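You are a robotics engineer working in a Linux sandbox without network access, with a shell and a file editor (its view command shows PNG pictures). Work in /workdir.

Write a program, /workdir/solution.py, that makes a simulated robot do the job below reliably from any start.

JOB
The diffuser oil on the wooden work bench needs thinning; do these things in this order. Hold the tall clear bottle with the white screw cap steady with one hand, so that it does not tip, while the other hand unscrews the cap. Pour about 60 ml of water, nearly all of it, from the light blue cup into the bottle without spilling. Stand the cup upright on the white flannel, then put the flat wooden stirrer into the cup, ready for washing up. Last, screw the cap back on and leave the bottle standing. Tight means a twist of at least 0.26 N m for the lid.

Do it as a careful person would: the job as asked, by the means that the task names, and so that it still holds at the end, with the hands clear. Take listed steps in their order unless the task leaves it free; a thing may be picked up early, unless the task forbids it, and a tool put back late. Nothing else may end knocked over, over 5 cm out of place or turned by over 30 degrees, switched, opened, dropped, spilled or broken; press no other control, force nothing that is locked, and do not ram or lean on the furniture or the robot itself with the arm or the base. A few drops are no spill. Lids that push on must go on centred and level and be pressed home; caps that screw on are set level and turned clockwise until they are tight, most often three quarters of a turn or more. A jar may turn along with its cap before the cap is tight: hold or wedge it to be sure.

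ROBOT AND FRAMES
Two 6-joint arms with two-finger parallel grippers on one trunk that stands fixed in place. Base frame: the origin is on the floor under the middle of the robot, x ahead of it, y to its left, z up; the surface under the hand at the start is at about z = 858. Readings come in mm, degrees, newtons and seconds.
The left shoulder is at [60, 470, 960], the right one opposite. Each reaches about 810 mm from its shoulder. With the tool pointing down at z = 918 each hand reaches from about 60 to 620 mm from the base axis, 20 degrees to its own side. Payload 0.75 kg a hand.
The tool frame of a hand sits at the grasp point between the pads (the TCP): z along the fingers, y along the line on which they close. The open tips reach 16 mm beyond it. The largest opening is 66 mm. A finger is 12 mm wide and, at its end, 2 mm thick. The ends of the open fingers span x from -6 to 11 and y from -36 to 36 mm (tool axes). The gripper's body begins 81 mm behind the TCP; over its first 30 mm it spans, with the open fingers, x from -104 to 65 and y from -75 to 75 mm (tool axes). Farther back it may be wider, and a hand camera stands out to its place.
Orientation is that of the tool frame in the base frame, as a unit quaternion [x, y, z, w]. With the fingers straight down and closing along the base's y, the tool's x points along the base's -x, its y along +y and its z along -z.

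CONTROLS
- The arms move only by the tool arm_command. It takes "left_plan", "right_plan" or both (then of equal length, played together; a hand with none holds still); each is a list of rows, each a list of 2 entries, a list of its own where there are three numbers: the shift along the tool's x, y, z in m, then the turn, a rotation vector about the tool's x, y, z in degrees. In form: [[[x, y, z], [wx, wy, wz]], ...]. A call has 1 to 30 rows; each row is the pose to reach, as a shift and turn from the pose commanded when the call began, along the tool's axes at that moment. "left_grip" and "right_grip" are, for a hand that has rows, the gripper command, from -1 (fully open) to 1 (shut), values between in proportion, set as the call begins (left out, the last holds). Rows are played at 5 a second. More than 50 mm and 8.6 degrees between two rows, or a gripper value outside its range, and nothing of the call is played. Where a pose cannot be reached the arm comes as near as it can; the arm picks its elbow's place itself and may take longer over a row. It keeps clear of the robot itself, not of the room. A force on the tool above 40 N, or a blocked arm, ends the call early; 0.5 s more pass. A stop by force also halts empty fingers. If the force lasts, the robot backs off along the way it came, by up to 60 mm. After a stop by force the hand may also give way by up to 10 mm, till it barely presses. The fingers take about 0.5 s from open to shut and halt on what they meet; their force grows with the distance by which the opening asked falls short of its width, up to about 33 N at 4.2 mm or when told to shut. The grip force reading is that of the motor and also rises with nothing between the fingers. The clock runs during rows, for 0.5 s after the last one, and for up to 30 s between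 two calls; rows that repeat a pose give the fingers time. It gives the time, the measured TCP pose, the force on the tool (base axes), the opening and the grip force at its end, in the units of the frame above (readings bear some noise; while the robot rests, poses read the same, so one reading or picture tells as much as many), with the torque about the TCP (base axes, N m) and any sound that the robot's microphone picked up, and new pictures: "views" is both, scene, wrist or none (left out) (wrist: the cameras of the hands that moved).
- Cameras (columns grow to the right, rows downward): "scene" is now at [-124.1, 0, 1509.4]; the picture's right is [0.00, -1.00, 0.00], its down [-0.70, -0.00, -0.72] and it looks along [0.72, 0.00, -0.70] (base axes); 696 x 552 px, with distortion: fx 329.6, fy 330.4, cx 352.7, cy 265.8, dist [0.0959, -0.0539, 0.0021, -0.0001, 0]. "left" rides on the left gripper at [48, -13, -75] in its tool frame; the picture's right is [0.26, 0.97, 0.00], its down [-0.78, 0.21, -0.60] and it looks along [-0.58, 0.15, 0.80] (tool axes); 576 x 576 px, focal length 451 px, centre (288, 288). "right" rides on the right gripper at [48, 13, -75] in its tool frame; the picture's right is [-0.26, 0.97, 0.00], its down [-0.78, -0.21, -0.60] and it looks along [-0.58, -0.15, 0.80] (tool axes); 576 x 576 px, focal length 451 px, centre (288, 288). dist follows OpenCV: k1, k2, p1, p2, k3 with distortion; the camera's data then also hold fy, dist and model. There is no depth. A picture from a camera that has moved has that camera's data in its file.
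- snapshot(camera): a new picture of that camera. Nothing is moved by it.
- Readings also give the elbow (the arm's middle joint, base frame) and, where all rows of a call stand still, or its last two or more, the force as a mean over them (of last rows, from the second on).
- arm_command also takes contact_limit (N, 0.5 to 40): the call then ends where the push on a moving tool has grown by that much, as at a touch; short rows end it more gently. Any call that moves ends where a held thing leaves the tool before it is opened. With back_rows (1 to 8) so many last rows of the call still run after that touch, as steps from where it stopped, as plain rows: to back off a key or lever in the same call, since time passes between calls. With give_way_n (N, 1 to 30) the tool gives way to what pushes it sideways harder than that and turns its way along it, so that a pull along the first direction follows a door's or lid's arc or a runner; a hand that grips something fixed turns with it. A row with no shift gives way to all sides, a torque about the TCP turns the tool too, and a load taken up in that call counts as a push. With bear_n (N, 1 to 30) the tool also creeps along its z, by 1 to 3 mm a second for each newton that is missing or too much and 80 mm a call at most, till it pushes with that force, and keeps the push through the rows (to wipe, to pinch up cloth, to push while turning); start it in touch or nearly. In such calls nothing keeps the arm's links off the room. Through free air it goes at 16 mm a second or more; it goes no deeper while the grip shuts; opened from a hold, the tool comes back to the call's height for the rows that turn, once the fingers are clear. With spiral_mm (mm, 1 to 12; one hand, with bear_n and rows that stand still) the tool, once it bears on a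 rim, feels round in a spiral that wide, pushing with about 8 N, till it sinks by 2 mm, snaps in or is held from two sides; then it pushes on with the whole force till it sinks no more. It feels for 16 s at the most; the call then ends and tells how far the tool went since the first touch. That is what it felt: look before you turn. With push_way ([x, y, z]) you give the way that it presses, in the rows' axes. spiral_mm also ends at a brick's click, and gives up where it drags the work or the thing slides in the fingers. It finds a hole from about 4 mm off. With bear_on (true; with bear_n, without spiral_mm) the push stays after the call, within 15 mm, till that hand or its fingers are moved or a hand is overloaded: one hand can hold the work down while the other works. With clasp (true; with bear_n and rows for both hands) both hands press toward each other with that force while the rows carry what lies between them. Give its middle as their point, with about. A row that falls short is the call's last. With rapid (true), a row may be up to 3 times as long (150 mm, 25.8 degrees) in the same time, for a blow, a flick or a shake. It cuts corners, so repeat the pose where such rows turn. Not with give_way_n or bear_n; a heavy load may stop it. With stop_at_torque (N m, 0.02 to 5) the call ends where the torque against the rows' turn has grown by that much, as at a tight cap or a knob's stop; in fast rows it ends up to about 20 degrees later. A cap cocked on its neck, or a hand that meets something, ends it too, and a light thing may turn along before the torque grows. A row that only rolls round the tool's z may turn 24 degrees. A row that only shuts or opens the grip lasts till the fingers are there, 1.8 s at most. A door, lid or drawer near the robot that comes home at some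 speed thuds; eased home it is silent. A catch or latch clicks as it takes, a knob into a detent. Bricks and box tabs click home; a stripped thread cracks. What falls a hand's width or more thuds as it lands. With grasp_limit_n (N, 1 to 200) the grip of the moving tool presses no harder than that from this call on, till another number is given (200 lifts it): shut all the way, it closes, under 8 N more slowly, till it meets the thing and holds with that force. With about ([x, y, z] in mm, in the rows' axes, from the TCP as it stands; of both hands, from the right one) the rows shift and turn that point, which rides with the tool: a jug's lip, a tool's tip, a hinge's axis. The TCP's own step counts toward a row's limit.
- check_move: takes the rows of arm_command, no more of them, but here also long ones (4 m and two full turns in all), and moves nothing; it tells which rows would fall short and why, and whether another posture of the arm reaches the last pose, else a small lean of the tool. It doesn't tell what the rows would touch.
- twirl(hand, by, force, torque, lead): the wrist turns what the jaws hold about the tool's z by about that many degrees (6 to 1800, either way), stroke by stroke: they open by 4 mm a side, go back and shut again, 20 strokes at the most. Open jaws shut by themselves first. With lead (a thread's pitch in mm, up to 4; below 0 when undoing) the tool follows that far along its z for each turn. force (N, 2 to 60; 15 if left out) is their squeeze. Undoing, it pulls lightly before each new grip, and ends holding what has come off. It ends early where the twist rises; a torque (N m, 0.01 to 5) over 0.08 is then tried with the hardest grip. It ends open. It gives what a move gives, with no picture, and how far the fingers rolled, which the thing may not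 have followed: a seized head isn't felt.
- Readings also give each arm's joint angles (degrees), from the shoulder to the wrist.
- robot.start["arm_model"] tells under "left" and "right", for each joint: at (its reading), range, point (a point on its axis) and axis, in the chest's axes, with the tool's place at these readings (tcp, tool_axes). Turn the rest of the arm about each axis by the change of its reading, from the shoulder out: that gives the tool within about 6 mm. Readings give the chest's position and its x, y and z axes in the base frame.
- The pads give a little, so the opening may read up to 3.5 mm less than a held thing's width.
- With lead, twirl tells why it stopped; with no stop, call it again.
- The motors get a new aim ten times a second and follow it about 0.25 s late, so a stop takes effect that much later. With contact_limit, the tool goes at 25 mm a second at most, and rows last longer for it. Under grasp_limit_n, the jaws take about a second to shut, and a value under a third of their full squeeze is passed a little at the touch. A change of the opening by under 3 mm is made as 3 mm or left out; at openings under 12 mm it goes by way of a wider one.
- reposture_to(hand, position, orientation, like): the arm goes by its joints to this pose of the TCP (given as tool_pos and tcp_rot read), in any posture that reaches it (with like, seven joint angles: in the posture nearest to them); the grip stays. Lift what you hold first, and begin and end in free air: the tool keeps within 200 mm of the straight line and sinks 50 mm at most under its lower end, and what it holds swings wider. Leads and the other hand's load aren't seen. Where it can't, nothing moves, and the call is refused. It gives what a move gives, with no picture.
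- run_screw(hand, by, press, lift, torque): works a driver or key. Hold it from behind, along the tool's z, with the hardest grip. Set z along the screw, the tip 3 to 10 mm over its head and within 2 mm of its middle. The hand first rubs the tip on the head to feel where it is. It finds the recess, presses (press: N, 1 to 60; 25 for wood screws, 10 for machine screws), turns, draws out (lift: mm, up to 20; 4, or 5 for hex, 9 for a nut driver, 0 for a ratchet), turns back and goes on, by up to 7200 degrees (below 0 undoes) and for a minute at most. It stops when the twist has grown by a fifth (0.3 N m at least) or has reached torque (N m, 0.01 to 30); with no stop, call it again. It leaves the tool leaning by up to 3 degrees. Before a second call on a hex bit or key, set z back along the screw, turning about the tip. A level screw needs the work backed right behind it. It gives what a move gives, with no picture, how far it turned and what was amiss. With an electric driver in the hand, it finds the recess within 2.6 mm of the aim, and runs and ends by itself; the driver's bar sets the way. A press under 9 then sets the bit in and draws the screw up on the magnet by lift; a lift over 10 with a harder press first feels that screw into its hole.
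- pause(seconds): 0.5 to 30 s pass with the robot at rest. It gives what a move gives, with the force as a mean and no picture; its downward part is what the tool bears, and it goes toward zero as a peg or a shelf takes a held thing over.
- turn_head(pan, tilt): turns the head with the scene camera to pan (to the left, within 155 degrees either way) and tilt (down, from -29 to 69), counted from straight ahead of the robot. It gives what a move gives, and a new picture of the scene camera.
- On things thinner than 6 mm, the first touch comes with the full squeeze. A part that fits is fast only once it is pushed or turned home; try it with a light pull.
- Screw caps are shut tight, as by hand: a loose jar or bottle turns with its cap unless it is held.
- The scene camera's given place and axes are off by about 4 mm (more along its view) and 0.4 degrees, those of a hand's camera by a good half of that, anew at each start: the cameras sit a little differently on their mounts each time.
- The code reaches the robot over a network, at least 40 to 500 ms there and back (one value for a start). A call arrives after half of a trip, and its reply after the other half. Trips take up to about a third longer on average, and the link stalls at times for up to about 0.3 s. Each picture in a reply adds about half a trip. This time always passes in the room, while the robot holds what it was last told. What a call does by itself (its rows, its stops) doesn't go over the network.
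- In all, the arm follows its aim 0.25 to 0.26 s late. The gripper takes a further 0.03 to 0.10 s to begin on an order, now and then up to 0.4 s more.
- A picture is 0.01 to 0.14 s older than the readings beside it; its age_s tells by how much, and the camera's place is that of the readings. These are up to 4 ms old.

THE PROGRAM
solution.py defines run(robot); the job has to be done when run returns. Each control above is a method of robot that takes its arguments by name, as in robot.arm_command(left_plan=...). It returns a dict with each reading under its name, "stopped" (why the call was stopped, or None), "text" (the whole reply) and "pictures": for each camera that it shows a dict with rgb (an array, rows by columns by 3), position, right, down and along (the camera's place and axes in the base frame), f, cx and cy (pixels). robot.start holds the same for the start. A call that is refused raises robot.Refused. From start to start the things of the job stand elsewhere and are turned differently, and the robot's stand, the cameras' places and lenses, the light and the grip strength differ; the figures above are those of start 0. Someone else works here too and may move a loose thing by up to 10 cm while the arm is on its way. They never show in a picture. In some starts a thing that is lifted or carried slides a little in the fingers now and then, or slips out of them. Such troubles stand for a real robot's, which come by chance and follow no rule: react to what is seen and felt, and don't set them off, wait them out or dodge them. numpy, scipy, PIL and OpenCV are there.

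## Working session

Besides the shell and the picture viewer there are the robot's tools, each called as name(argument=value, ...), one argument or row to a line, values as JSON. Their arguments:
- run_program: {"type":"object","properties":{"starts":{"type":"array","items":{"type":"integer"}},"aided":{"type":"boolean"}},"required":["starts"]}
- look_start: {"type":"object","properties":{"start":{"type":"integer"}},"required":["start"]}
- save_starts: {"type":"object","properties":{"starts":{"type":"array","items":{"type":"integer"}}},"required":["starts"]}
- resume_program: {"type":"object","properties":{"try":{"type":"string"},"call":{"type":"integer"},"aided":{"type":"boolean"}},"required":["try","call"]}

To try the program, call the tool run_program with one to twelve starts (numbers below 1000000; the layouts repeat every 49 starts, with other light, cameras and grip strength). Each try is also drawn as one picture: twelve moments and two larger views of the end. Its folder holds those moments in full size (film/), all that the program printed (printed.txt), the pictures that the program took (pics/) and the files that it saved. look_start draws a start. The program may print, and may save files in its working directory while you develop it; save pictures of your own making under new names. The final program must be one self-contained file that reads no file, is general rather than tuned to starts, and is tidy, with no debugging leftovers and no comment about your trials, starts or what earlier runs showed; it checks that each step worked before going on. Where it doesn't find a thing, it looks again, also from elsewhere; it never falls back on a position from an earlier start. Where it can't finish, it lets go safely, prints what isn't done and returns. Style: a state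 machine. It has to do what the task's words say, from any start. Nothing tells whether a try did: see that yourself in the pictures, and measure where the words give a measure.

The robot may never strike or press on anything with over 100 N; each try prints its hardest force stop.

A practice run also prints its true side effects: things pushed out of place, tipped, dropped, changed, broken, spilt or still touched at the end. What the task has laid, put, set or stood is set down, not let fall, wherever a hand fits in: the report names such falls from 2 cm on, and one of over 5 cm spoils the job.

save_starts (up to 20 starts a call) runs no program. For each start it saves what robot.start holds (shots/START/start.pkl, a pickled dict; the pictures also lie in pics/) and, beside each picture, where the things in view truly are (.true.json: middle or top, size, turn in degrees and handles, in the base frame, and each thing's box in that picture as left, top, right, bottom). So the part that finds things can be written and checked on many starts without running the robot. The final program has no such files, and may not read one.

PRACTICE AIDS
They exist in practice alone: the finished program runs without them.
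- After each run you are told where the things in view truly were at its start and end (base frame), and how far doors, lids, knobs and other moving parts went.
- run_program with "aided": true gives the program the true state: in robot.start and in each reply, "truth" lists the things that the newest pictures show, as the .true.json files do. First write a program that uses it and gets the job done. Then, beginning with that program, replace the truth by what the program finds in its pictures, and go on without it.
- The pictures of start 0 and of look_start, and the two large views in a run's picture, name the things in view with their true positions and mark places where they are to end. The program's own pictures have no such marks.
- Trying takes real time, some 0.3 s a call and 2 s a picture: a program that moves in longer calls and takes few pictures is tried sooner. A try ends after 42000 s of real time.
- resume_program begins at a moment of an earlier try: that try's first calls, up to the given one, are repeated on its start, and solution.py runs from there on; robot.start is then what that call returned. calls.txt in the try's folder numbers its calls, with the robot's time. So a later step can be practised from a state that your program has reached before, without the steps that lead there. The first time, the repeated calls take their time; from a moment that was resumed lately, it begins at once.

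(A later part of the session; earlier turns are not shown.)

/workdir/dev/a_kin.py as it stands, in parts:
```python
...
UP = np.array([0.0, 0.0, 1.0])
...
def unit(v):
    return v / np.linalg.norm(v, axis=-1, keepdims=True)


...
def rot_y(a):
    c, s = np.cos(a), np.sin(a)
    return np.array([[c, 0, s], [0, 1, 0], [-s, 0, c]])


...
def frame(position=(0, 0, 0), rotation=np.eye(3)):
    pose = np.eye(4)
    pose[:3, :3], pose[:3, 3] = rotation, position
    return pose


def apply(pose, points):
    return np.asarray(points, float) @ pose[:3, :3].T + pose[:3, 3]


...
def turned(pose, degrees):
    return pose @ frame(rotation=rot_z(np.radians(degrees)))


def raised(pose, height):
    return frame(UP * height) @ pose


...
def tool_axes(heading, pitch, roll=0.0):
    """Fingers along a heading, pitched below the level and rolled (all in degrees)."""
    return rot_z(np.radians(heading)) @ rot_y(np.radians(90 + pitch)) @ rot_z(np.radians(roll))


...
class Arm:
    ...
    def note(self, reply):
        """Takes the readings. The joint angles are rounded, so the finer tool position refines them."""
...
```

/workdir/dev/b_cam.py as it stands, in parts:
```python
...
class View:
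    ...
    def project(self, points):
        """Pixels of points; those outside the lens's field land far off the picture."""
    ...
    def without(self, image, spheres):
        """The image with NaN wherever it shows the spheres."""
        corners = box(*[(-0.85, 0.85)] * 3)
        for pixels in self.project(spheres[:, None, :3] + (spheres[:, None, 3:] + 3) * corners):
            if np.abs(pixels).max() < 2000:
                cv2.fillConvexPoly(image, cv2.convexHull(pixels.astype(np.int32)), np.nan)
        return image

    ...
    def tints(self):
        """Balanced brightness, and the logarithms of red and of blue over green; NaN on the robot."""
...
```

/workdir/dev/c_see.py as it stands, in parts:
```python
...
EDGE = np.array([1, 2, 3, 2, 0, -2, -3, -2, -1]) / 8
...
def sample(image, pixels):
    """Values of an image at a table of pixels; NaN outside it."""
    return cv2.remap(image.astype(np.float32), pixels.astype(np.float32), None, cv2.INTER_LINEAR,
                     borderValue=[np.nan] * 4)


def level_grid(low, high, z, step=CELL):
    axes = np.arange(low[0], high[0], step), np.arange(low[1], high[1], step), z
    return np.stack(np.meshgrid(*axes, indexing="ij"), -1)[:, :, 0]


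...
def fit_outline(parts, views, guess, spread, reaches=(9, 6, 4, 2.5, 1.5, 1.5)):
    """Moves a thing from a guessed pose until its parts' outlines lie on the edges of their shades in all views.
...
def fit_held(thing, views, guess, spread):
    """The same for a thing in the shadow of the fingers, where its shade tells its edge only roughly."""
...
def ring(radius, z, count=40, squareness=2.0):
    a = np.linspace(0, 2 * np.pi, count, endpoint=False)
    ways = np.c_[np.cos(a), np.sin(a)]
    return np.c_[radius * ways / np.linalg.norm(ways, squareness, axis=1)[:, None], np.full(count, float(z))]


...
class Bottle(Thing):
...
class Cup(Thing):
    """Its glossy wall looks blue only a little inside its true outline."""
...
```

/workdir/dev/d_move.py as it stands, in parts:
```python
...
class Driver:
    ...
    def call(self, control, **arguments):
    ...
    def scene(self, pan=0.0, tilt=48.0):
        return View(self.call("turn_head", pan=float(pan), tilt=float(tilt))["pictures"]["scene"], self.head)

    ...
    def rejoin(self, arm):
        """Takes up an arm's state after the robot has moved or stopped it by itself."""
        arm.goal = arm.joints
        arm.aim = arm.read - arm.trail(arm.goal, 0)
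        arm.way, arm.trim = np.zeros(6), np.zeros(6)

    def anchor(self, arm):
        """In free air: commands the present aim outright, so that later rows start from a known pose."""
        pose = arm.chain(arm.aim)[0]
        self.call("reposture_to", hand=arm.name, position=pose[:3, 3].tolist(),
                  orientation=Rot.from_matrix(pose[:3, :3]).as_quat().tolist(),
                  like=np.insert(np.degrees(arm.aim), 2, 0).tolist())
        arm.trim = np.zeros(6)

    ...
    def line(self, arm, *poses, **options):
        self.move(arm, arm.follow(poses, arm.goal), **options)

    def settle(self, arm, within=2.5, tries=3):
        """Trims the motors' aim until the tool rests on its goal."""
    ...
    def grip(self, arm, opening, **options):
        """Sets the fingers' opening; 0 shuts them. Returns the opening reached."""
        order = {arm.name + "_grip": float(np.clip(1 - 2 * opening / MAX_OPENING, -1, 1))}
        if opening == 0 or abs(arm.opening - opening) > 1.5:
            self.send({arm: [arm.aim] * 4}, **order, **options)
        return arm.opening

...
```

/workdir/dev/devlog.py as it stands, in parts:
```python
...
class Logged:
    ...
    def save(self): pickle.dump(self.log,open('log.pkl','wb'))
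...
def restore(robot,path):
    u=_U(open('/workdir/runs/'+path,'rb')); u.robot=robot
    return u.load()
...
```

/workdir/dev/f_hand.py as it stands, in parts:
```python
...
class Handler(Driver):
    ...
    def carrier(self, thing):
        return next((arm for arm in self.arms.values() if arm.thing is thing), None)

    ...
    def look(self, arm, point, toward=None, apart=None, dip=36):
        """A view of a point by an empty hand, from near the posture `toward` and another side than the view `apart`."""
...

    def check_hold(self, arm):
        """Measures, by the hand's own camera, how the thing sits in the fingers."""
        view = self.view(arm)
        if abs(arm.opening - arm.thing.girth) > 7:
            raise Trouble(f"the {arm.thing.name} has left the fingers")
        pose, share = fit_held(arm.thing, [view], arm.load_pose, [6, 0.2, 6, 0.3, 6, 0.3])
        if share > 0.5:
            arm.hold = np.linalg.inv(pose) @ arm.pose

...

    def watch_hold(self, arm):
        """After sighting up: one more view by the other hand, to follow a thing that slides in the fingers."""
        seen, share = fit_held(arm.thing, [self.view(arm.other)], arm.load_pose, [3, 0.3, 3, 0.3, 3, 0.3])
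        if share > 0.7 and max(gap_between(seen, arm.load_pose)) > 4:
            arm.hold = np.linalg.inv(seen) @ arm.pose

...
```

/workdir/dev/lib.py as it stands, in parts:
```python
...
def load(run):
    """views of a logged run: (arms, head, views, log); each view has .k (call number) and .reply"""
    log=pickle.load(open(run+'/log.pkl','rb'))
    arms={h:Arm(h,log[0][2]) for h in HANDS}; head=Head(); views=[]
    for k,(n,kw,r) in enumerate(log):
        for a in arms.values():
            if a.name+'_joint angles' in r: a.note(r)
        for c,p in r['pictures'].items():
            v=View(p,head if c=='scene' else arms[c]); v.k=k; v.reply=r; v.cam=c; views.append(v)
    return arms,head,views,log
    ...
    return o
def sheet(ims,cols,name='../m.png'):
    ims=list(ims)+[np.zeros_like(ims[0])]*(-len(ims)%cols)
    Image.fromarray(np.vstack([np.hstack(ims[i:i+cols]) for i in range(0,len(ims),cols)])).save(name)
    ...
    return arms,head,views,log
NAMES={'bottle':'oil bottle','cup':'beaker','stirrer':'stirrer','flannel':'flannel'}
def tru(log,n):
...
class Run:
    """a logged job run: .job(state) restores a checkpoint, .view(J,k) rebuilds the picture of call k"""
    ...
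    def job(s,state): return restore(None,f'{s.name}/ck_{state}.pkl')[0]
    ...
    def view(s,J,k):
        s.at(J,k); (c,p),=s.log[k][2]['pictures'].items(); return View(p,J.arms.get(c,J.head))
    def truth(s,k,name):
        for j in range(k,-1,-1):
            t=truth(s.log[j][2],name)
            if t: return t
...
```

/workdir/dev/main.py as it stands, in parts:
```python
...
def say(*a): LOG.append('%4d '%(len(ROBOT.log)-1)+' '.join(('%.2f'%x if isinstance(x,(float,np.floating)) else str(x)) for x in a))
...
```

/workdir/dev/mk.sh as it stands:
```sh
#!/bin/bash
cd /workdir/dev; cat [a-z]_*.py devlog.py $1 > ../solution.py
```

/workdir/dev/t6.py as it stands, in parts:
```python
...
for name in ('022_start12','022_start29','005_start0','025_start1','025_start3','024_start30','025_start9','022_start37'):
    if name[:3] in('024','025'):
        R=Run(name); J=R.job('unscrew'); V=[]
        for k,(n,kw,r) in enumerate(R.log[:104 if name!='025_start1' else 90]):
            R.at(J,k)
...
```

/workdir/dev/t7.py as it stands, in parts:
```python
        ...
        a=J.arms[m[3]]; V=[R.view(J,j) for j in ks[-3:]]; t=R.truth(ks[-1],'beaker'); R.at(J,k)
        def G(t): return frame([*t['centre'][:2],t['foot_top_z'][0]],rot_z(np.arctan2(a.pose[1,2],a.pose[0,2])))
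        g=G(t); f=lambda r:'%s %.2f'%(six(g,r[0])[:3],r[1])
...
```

View /workdir/m.png

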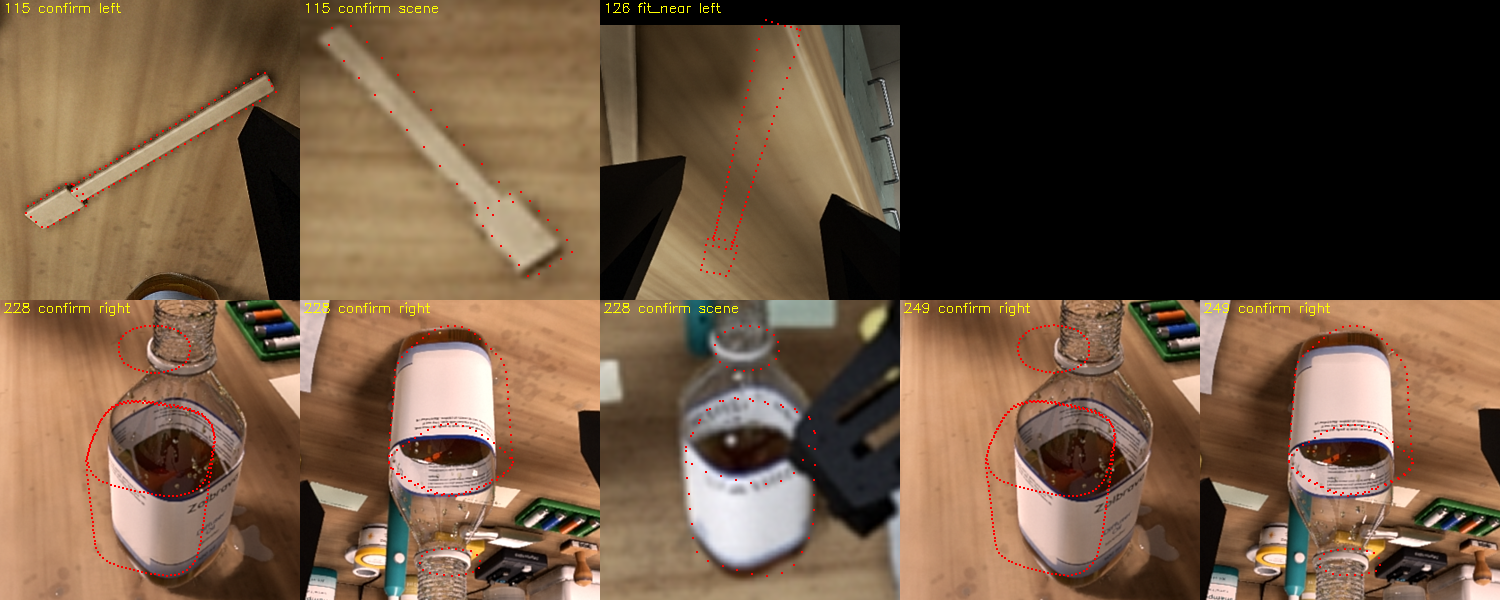

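```bash
cd /workdir/dev; for s in 2 4 6 8 10 17; do grep -E "shut .* cup|held cup" ../runs/028_start$s/say.txt | grep -v fit_near | sed 's/  */ /g; s/held cup//; s/check_hold/own/; s/watch_hold/w/' | tr '\n' '|' | cut -c1-620; echo; done; cat > t8.py <<'E'
from lib import *
import re
ims=[]
for name in sys.argv[1:]:
    R=Run(name); J=R.job('pour'); ks=[int(l.split()[0]) for l in open(f'../runs/{name}/say.txt') if 'watch_hold' in l]
    for k in ks:
        v=R.view(J,k); b=R.truth(k,'oil bottle'); c=R.truth(k,'beaker'); m=np.array([*b['centre'][:2],b['foot_top_z'][1]])
        px=v.project(np.array([m,m+UP*30])); d=px[1]-px[0]; s=250/110*np.linalg.norm(m-v.origin)/v.focal[0]
        M=cv2.getRotationMatrix2D(tuple(px[0]),np.degrees(np.arctan2(d[0],-d[1])),s); M[:,2]+=[125,135]-px[0]
        o=cv2.warpAffine(v.rgb,M,(250,250),flags=cv2.INTER_CUBIC); cv2.putText(o,f"{name[9:]} t{c['tilt']} b{b['tilt']}",(3,12),0,.45,(255,255,0),1); ims.append(o)
sheet(ims[0::3]+ims[1::3]+ims[2::3],len(sys.argv)-1)
E
python3 t8.py 028_start{2,4,6,8,10,17}
```

```text
 77 shut left cup 57.60 [-0.4 -0.4 0.1 0.1 -0.1 -0.2]| 79 own  [ 0.8 0.6 -1.2 0.6 -1.4 0.1] 0.83| 87 own  [-0. -0.5 -0.1 -0.3 -2.5 0. ] 0.81| 87 sight_up  [ 0.7 -0.9 0.9 -1.5 -0.8 -0.2] 0.90| 89 w  [ 0.8 0. -0.3 0. -0.8 0. ] 0.96| 91 w  [ 0.6 -0.2 -0.6 -0. -0.6 0. ] 0.82| 93 w  [ 0.7 -0.2 -0.2 0.1 -0.6 -0. ] 0.80| 96 w  [ 0.6 0.1 0.6 -0.1 -1.2 -0. ] 0.93| 103 own  [ 0.7 0.7 4.4 0.2 -6.5 -0. ] 0.95| 121 own  [-2.5 0.1 2.9 -0.2 -0.4 0. ] 0.92| 136 shut right cup 57.80 [-1. 0.7 -0.2 -0. 0.2 0.1]| 138 own  [ 0.4 -0.2 -1.8 -0.6 -1.7 0.1] 0.81| 143 own  [ 1.3 -0.1 2.8 0.6 -2.3 -0. ] 0.85|

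 77 shut left cup 58.30 [ 1. -0.2 -0. 0.1 0.1 -0. ]| 79 own  [ 1.1 -0. -2. 0.3 0.4 0.1] 0.87| 87 own  [-0.9 -0.1 -0. -0.1 0.9 0.1] 0.84| 87 sight_up  [-0.1 1.7 -2.2 1.8 -0.6 0. ] 0.86| 89 w  [ 0.6 0. -1. -0.1 -0.1 -0. ] 0.79| 91 w  [ 1.7 0.4 -0.6 -0.3 -0.2 0. ] 0.83| 93 w  [ 1.4 0.4 -0.6 -0.3 -0.2 0. ] 0.94| 96 w  [ 2.8 0.3 -0.7 -0.3 -0.5 -0. ] 0.93| 103 own  [ 0.3 -1.5 3.1 -0.7 -1.5 0. ] 0.85|

 85 shut left cup 57.20 [-0.7 -0.2 0.3 0.2 0. -0.3]| 87 own  [ 0.8 0.9 -0.7 1. -1.3 0.1] 0.87| 95 own  [-1.3 -0.4 0.1 -0.5 1.1 0.1] 0.86| 95 sight_up  [ 0.4 -0.4 -1.2 -1.6 0.4 0. ] 0.90| 97 w  [ 0.1 0.2 0.4 -0.1 -0.4 0. ] 0.92| 99 w  [ 0.7 -0. 0.8 -0. -0.6 -0. ] 0.87| 101 w  [ 0.7 -0.3 1. 0.3 -0.4 0. ] 0.81| 104 w  [ 0.8 -0.2 0.4 0.4 -0.1 -0. ] 0.76| 111 own  [-1.8 0.3 1.4 1.1 0.5 0. ] 0.83|

 77 shut left cup 57.80 [-0.3 -0.1 1.3 0.2 0. -0.1]| 79 own  [ 1.5 -0.1 -1.4 -0.1 -1.3 0.1] 0.81| 87 own  [-0.8 -0.1 -0. 0.1 0.7 0. ] 0.91| 87 sight_up  [-1.2 -4.3 2.6 -1.1 0.5 -0.3] 0.84| 89 w  [-1.4 0.1 -0.4 -0.1 1.1 0. ] 0.86| 91 w  [-1.7 0. -0.9 -0.1 1.2 0. ] 0.85| 93 w  [-0.1 0.1 -1.7 -0.2 0.3 0. ] 0.88| 96 w  [ 0.2 0.4 -3.3 -0.3 -0.5 -0. ] 0.76| 100 own  [ 1.3 4.2 -2.5 0.8 -0.9 0.2] 0.78| 117 shut right cup 57.00 [-0.8 -1.5 0.8 0.3 0. -0. ]| 119 own  [-0.3 -0. -0.7 -0.9 -1.1 -0. ] 0.80| 124 own  [ 0.3 -0.1 0. -0.1 -0.2 -0. ] 0.84|

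 77 shut left cup 58.20 [ 0.8 -0.3 0.2 0.1 0.1 -0.2]| 79 own  [ 1.7 0.4 -1.8 0.2 -0.7 0. ] 0.85| 87 own  [-1.2 -0.3 0.6 0.2 0.1 0. ] 0.82| 87 sight_up  [-1.6 0.7 -0.9 -0.2 0.4 0.2] 0.90| 89 w  [ 0.1 0. -0.5 -0.1 0.3 -0. ] 0.98| 91 w  [ 0.7 0.2 -0.2 -0.1 -0.1 0. ] 0.96| 93 w  [ 0.8 0.3 -0.4 -0.1 -0.1 0. ] 0.91| 96 w  [ 1.2 0.2 -0.6 -0.1 0.2 -0. ] 0.90| 103 own  [ 1.9 -0.5 0.9 0.3 -0.8 0. ] 0.82|

 77 shut left cup 57.80 [-0.6 -1. 0.2 0. 0.1 -0.1]| 79 own  [ 1. 0.6 -0.4 0.6 -0.9 0.1] 0.84| 87 own  [-0.3 -0.1 -0. -0.1 0.4 0.1] 0.90| 87 sight_up  [ 0.4 -3.1 -1.7 -2.2 0.5 -0.1] 0.92| 89 w  [-0.4 -0. -0.2 0. 1. 0. ] 0.99| 91 w  [ 0.2 0.1 1.3 -0. 0.8 -0. ] 0.94| 93 w  [ 0.7 0.1 0.2 -0. -0. -0. ] 0.93| 96 w  [ 1.3 0.6 1.2 -0. -0.2 0. ] 0.92| 103 own  [-0.5 2.6 1.9 1.9 -0.5 0.4] 0.72|
```

View /workdir/m.png

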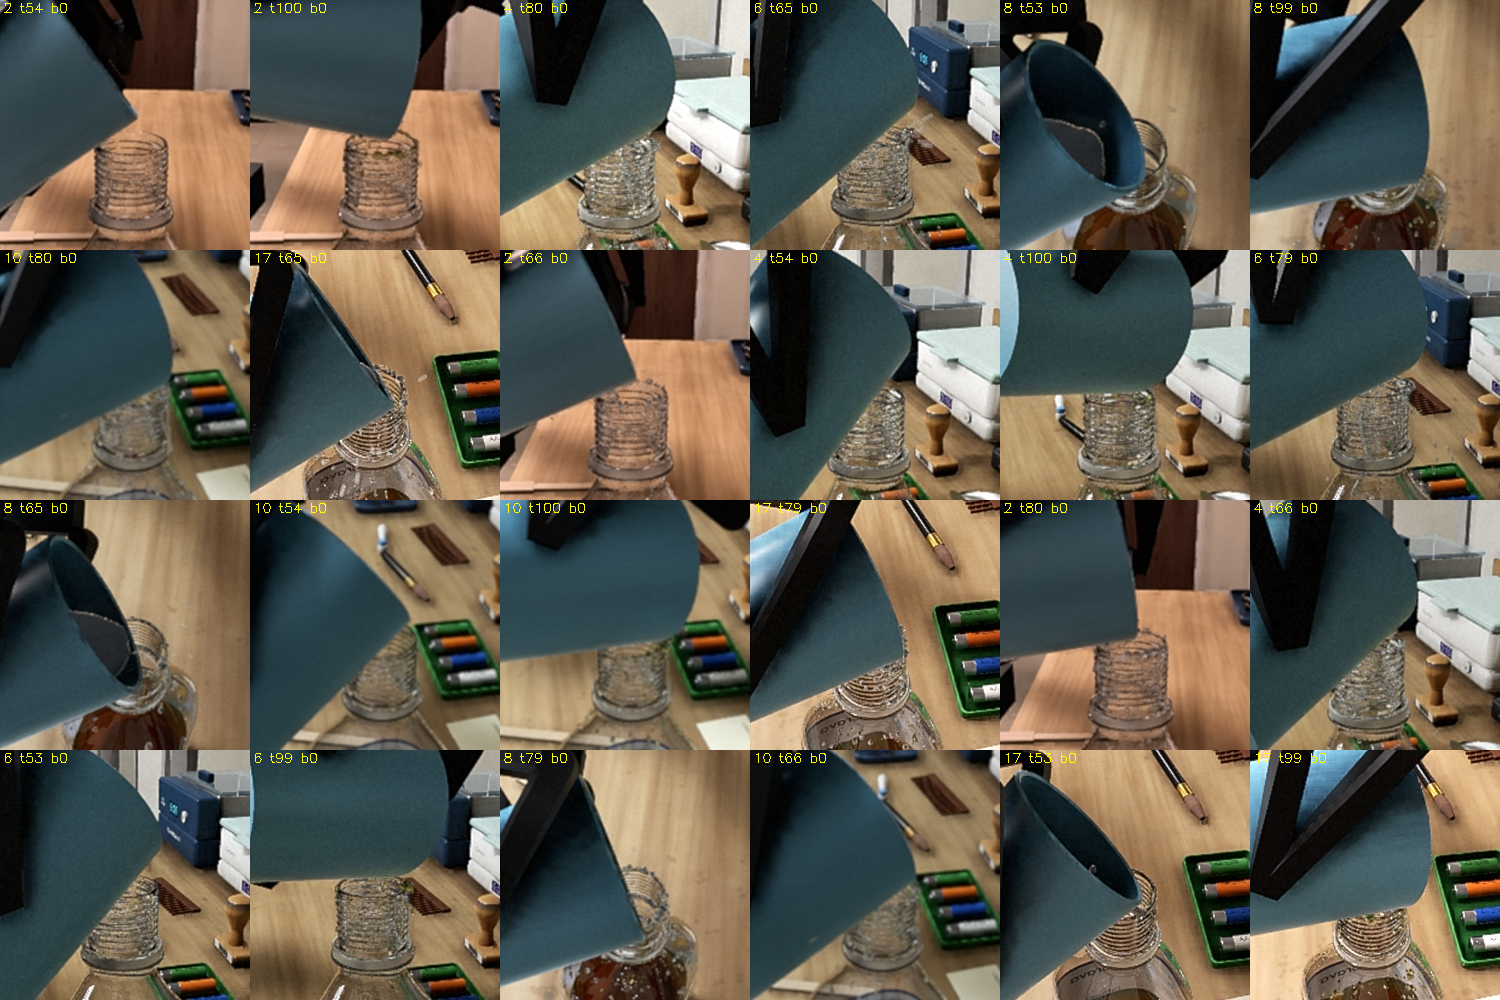

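```bash
cd /workdir/dev; cat > t9.py <<'E'
from lib import *
ims=[];B=[]
for name in sys.argv[1:]:
    R=Run(name); J=R.job('pour'); k0=[int(l.split()[0]) for l in open(f'../runs/{name}/say.txt') if '== stand_cup' in l][0]
    g=level_grid(J.bottle.place-125,J.bottle.place+125,J.bench.z,1.)[:250,:250]; V=[]
    for k in range(k0,len(R.log)):
        if R.log[k][0] in('snapshot','turn_head'): V.append(R.view(J,k))
    def top(V):
        S=[];W=[]
        for v in V:
            im=v.rgb.astype(np.float32)*v.carrier.gains; im[np.isnan(v.without(v.tints[0].copy(),J.bottle.spheres*[1,1,1,.85]))]=np.nan
            S.append(sample(im,v.project(g)))
        return np.nan_to_num(np.nanmedian(S,0)).clip(0,255).astype(np.uint8)[::-1,::-1]
    B.append(top(J.views)); ims.append(top(V))
sheet(B+ims,len(ims))
E
python3 t9.py 028_start{2,4,6,8,10,17} 2>/dev/null
```

```text
(no output)
```

View /workdir/m.png

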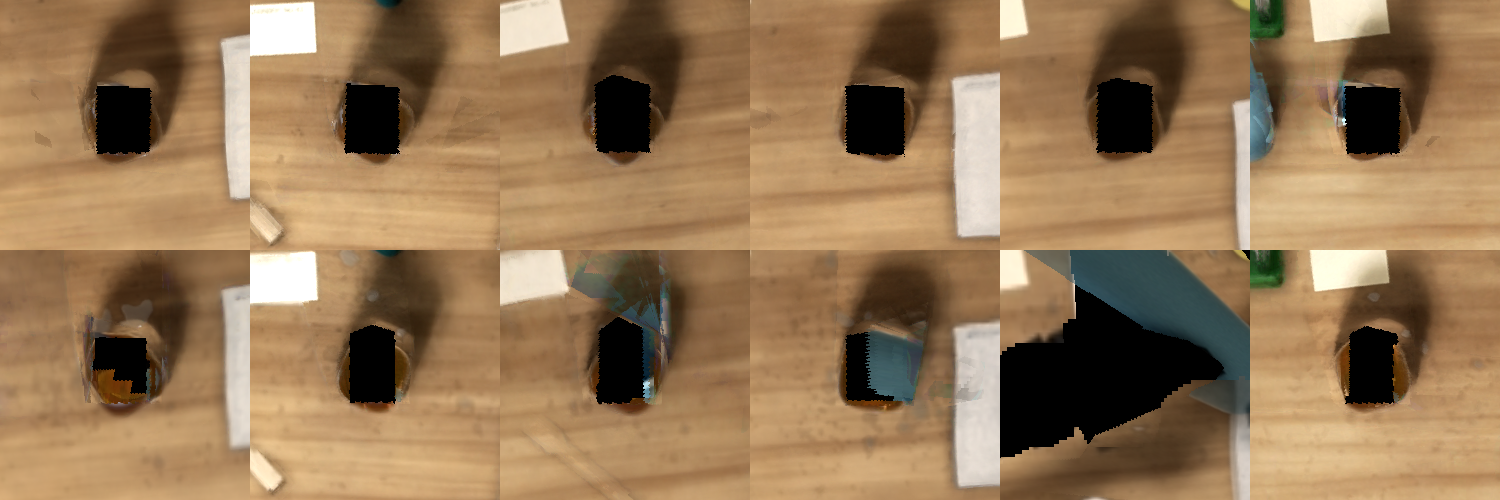

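```bash
cd /workdir/dev; cat > exp14.py <<'E'
def run(robot):
    robot=Logged(robot); P=eval(open('/workdir/dev/par2.txt').read())
    J=restore(robot,'028_start2/ck_stand_cup.pkl')[0]; a=J.arms['left']
    try:
        for b in J.arms.values(): b.note(robot.start); J.rejoin(b); J.anchor(b)
        J.grip(a,0,grasp_limit_n=P['grip']); print(a.opening,J.reply['left_grip_force'])
        J.scene(); v=J.view(a.other); seen,sh=fit_held(J.cup,[v],a.load_pose,[3,.3,3,.3,3,.3]); a.hold=np.linalg.inv(seen)@a.pose
        L=a.load_pose; heading=np.degrees(np.arctan2(L[1,2],L[0,2])); lip=np.degrees(np.arctan2(-L[2,1],-L[2,0])); mouth=J.bottle.place+UP*213
        def st(tilt):
            ahead=np.interp(tilt,*P['ahead']); above=P['gap']+np.clip((ahead+15)*np.tan(np.radians(86.4-tilt)),0,30)
            return turned(frame(mouth),heading)@frame((ahead,0,above),rot_y(np.radians(tilt)))@turned(frame((-Cup.RIM,0,-Cup.HEIGHT)),-lip)@a.hold
        J.line(a,raised(st(48),10),st(50),speed=30.,spin=8.); J.settle(a,2)
        for t in P['tilts']: J.line(a,st(t),spin=P['spin']); J.view(a.other)
        J.call('pause',seconds=2); J.view(a.other)
        J.line(a,raised(st(70),10),raised(st(48),30),frame(-100*tool_axes(heading,0)[:,2])@raised(st(20),60)); J.scene()
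        J.look(a.other,J.bottle.place,dip=60); J.look(a.other,apply(a.load_pose,(0,0,60)),dip=70)
    finally: robot.save()
E
echo "dict(grip=200,ahead=([50,90],[-5,-5]),gap=3,spin=4.,tilts=[55,58,61,64,67,70,74,78,82,86,92])" > par2.txt; ./mk.sh exp14.py
cat > t10.py <<'E'
from lib import *
R=Run(sys.argv[1]); J=Run('028_start2').job('stand_cup'); ims=[]; ks=[k for k,l in enumerate(R.log) if l[0]=='snapshot']
for k in ks[1:-2]:
    v=R.view(J,k); c=R.truth(k,'beaker'); m=J.bottle.place+UP*213
    px=v.project(np.array([m,m+UP*30])); d=px[1]-px[0]; s=200/70*np.linalg.norm(m-v.origin)/v.focal[0]
    M=cv2.getRotationMatrix2D(tuple(px[0]),np.degrees(np.arctan2(d[0],-d[1])),s); M[:,2]+=[100,100]-px[0]
    o=cv2.warpAffine(v.rgb,M,(200,200),flags=cv2.INTER_CUBIC); cv2.putText(o,f"t{c['tilt']}",(3,12),0,.45,(255,255,0),1); ims.append(o)
ims=(ims+[ims[0]*0]*12)[:12]; A=np.vstack([np.hstack(ims[i:i+6]) for i in(0,6)])
pic=lambda k:np.asarray(list(R.log[k][2]['pictures'].values())[0]['rgb'],np.uint8)
B=np.hstack([cv2.resize(pic(k),(400,400),interpolation=cv2.INTER_AREA) for k in ks[-3:]]); Image.fromarray(np.vstack([A,B])).save('../m.png')
E
```

```text
(no output)
```

resume_program(
  try="028_start2",
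  call=87,
  aided=true,
)

```text
start 2: the program ran to its end; ended at 317 s after 38 calls; force stops 0; side effects: beaker is still touched; picture: runs/029_start2/film.png
truly, at the start (base frame, mm): diffuser oil bottle middle [450.0, 41.0, 975.0], turned 20.0 degrees; soaking beaker middle [505.0, 381.0, 911.0], turned 176.0 degrees; face flannel middle [463.0, -142.0, 872.0], its own corners [[376.0, -68.0, 872.0], [389.0, -225.0, 872.0], [546.0, -215.0, 872.0], [532.0, -58.0, 872.0]], 100% lying open; wooden stirrer middle [354.0, 325.0, 872.0], turned -169.0 degrees; make-up brush middle [576.0, 509.0, 876.0], turned -71.0 degrees; spare brush head middle [556.0, 633.0, 876.0], turned -93.0 degrees; rechargeable battery middle [608.0, 364.0, 880.0], turned -83.0 degrees; rechargeable battery middle [611.0, 336.0, 880.0], turned -83.0 degrees; battery tray middle [613.0, 320.0, 875.0], turned -83.0 degrees
truly, at the end (base frame, mm): diffuser oil bottle middle [448.0, 39.0, 975.0], turned 33.0 degrees; soaking beaker middle [310.0, -23.0, 1145.0], turned 93.0 degrees; face flannel middle [463.0, -142.0, 872.0], its own corners [[376.0, -68.0, 872.0], [389.0, -225.0, 872.0], [546.0, -215.0, 872.0], [532.0, -58.0, 872.0]], 100% lying open; wooden stirrer middle [354.0, 325.0, 872.0], turned -169.0 degrees; lid middle [418.0, 195.0, 884.0], turned -20.0 degrees; electric toothbrush power button middle [655.0, 83.0, 969.0], slid to -0.0 (shut 0.0, open 3.0); electric toothbrush middle [670.0, 85.0, 976.0], turned -83.0 degrees; label roll middle [659.0, -77.0, 884.0], turned -83.0 degrees
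truly, parts that move: stud press lever turns from 0 (shut) to 32 (open) degrees: -0 at the start, -0 to -0 on the way, -0 at the end; hot towel cabinet door turns from 0 (shut) to 88 (open) degrees: 0 at the start, 0 to 0 on the way, 0 at the end; stud press ram slides from 0 (shut) to 37 (open) mm: 0 at the start, 0 to 0 on the way, 0 at the end; battery tester test button slides from 0 (shut) to 3 (open) mm: -0 at the start, -0 to -0 on the way, -0 at the end; battery charger switch slides from 0 (shut) to 14 (open) mm: 0 at the start, 0 to 0 on the way, 0 at the end; electric toothbrush power button slides from 0 (shut) to 3 (open) mm: -0 at the start, -0 to -0 on the way, -0 at the end
57.2 31.5
```

```bash
cd /workdir/dev; python3 t10.py 029_start2
```

```text
(no output)
```

View /workdir/m.png

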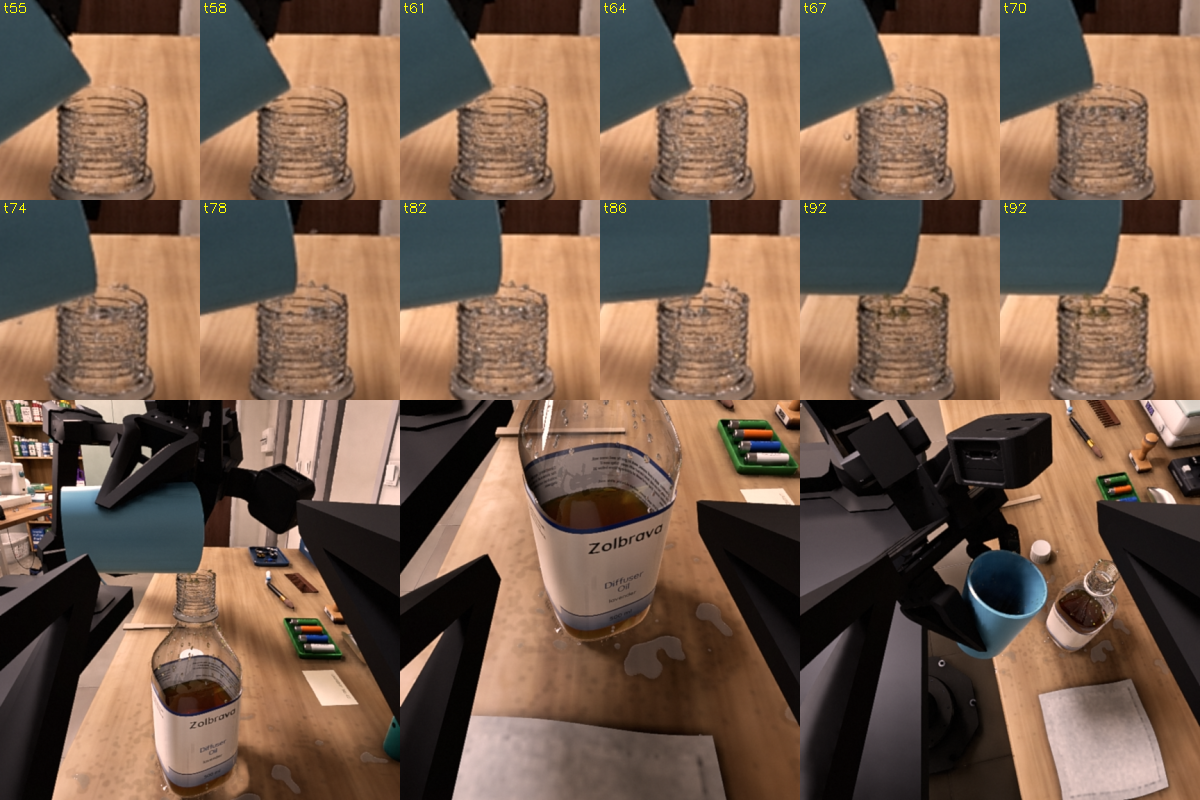

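```bash
cd /workdir/dev; cat > t11.py <<'E'
from lib import *
ims=[]
def level(v,pose):
    pose,sh=fit_outline([Bottle.BAND,(Bottle.COLLAR,white,EDGE),(Bottle.LABEL,white,EDGE)],[v],pose,[2,2,1,0,0,4],(4,3,2,1.5))
    L=np.log(cv2.GaussianBlur(v.rgb.astype(np.float32),(0,0),.6)+5); r=ring(36.5,0,120,3.3); w=apply(pose,r)-pose[:3,3]
    far=unit(w)@unit((pose[:3,3]-v.origin)*[1,1,0])>.75; zs=np.arange(55,105,.2)
    p=np.array([sample(L[...,2],v.project(apply(pose,r[far]+UP*z))[None]).mean() for z in zs]); return zs[ndimage.gaussian_filter1d(p,3,order=1).argmax()]
for s in (2,4,6,8,10,17):
    name=f'028_start{s}'; R=Run(name); J=R.job('stand_cup'); ks=[int(l.split()[0]) for l in open(f'../runs/{name}/say.txt') if 'watch_hold' in l]
    z=np.array([level(R.view(J,k),J.bottle.pose) for k in ks]); print(name,'%.1f'%z[0],z-z[0])
R=Run('029_start2'); J=Run('028_start2').job('stand_cup'); ks=[k for k,l in enumerate(R.log) if l[0]=='snapshot'][:-2]
z=np.array([level(R.view(J,k),J.bottle.pose) for k in ks]); print('%.1f'%z[0],[(R.truth(k,'beaker')['tilt'],round(float(x-z[0]),1)) for k,x in zip(ks,z)])
E
python3 t11.py
```

```text
028_start2 65.4 [ 0.   1.4  9.6 13.4]
028_start4 65.8 [ 0.   0.4  3.6 13.8]
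028_start6 65.8 [ 0.  -0.8  7.8 13.8]
028_start8 103.0 [  0.   -3.  -46.6 -44.8]
028_start10 65.4 [ 0.  -0.4 10.8 12.8]
028_start17 66.6 [ 0.  -0.8  9.4 14. ]
65.4 [(48, 0.0), (55, 0.2), (58, 0.0), (61, 0.0), (64, 1.0), (67, 2.2), (70, 3.8), (74, 3.6), (78, 10.2), (82, 10.2), (86, 13.8), (92, 13.8), (92, 14.0)]
```

```bash
cd /workdir/dev; sed -i "s/^for name in .*/for name in sys.argv[1:]:/; s/in('024','025')/>='024'/; s/104 if name!='025_start1' else 90/73/" t6.py; python3 t6.py 028_start{2,4,6,8,9,10,17,19} 2>&1 | tail -8; python3 fits.py 028_start8 500 3 p184 p225 p266
```

```text
                   ~~~~~^^^^^^^^^^^
  File "/workdir/dev/lib.py", line 67, in job
    def job(s,state): return restore(None,f'{s.name}/ck_{state}.pkl')[0]
                             ~~~~~~~^^^^^^^^^^^^^^^^^^^^^^^^^^^^^^^^^
  File "/workdir/dev/devlog.py", line 24, in restore
    u=_U(open('/workdir/runs/'+path,'rb')); u.robot=robot
         ~~~~^^^^^^^^^^^^^^^^^^^^^^^^^^^^
FileNotFoundError: [Errno 2] No such file or directory: '/workdir/runs/028_start19/ck_unscrew.pkl'
```

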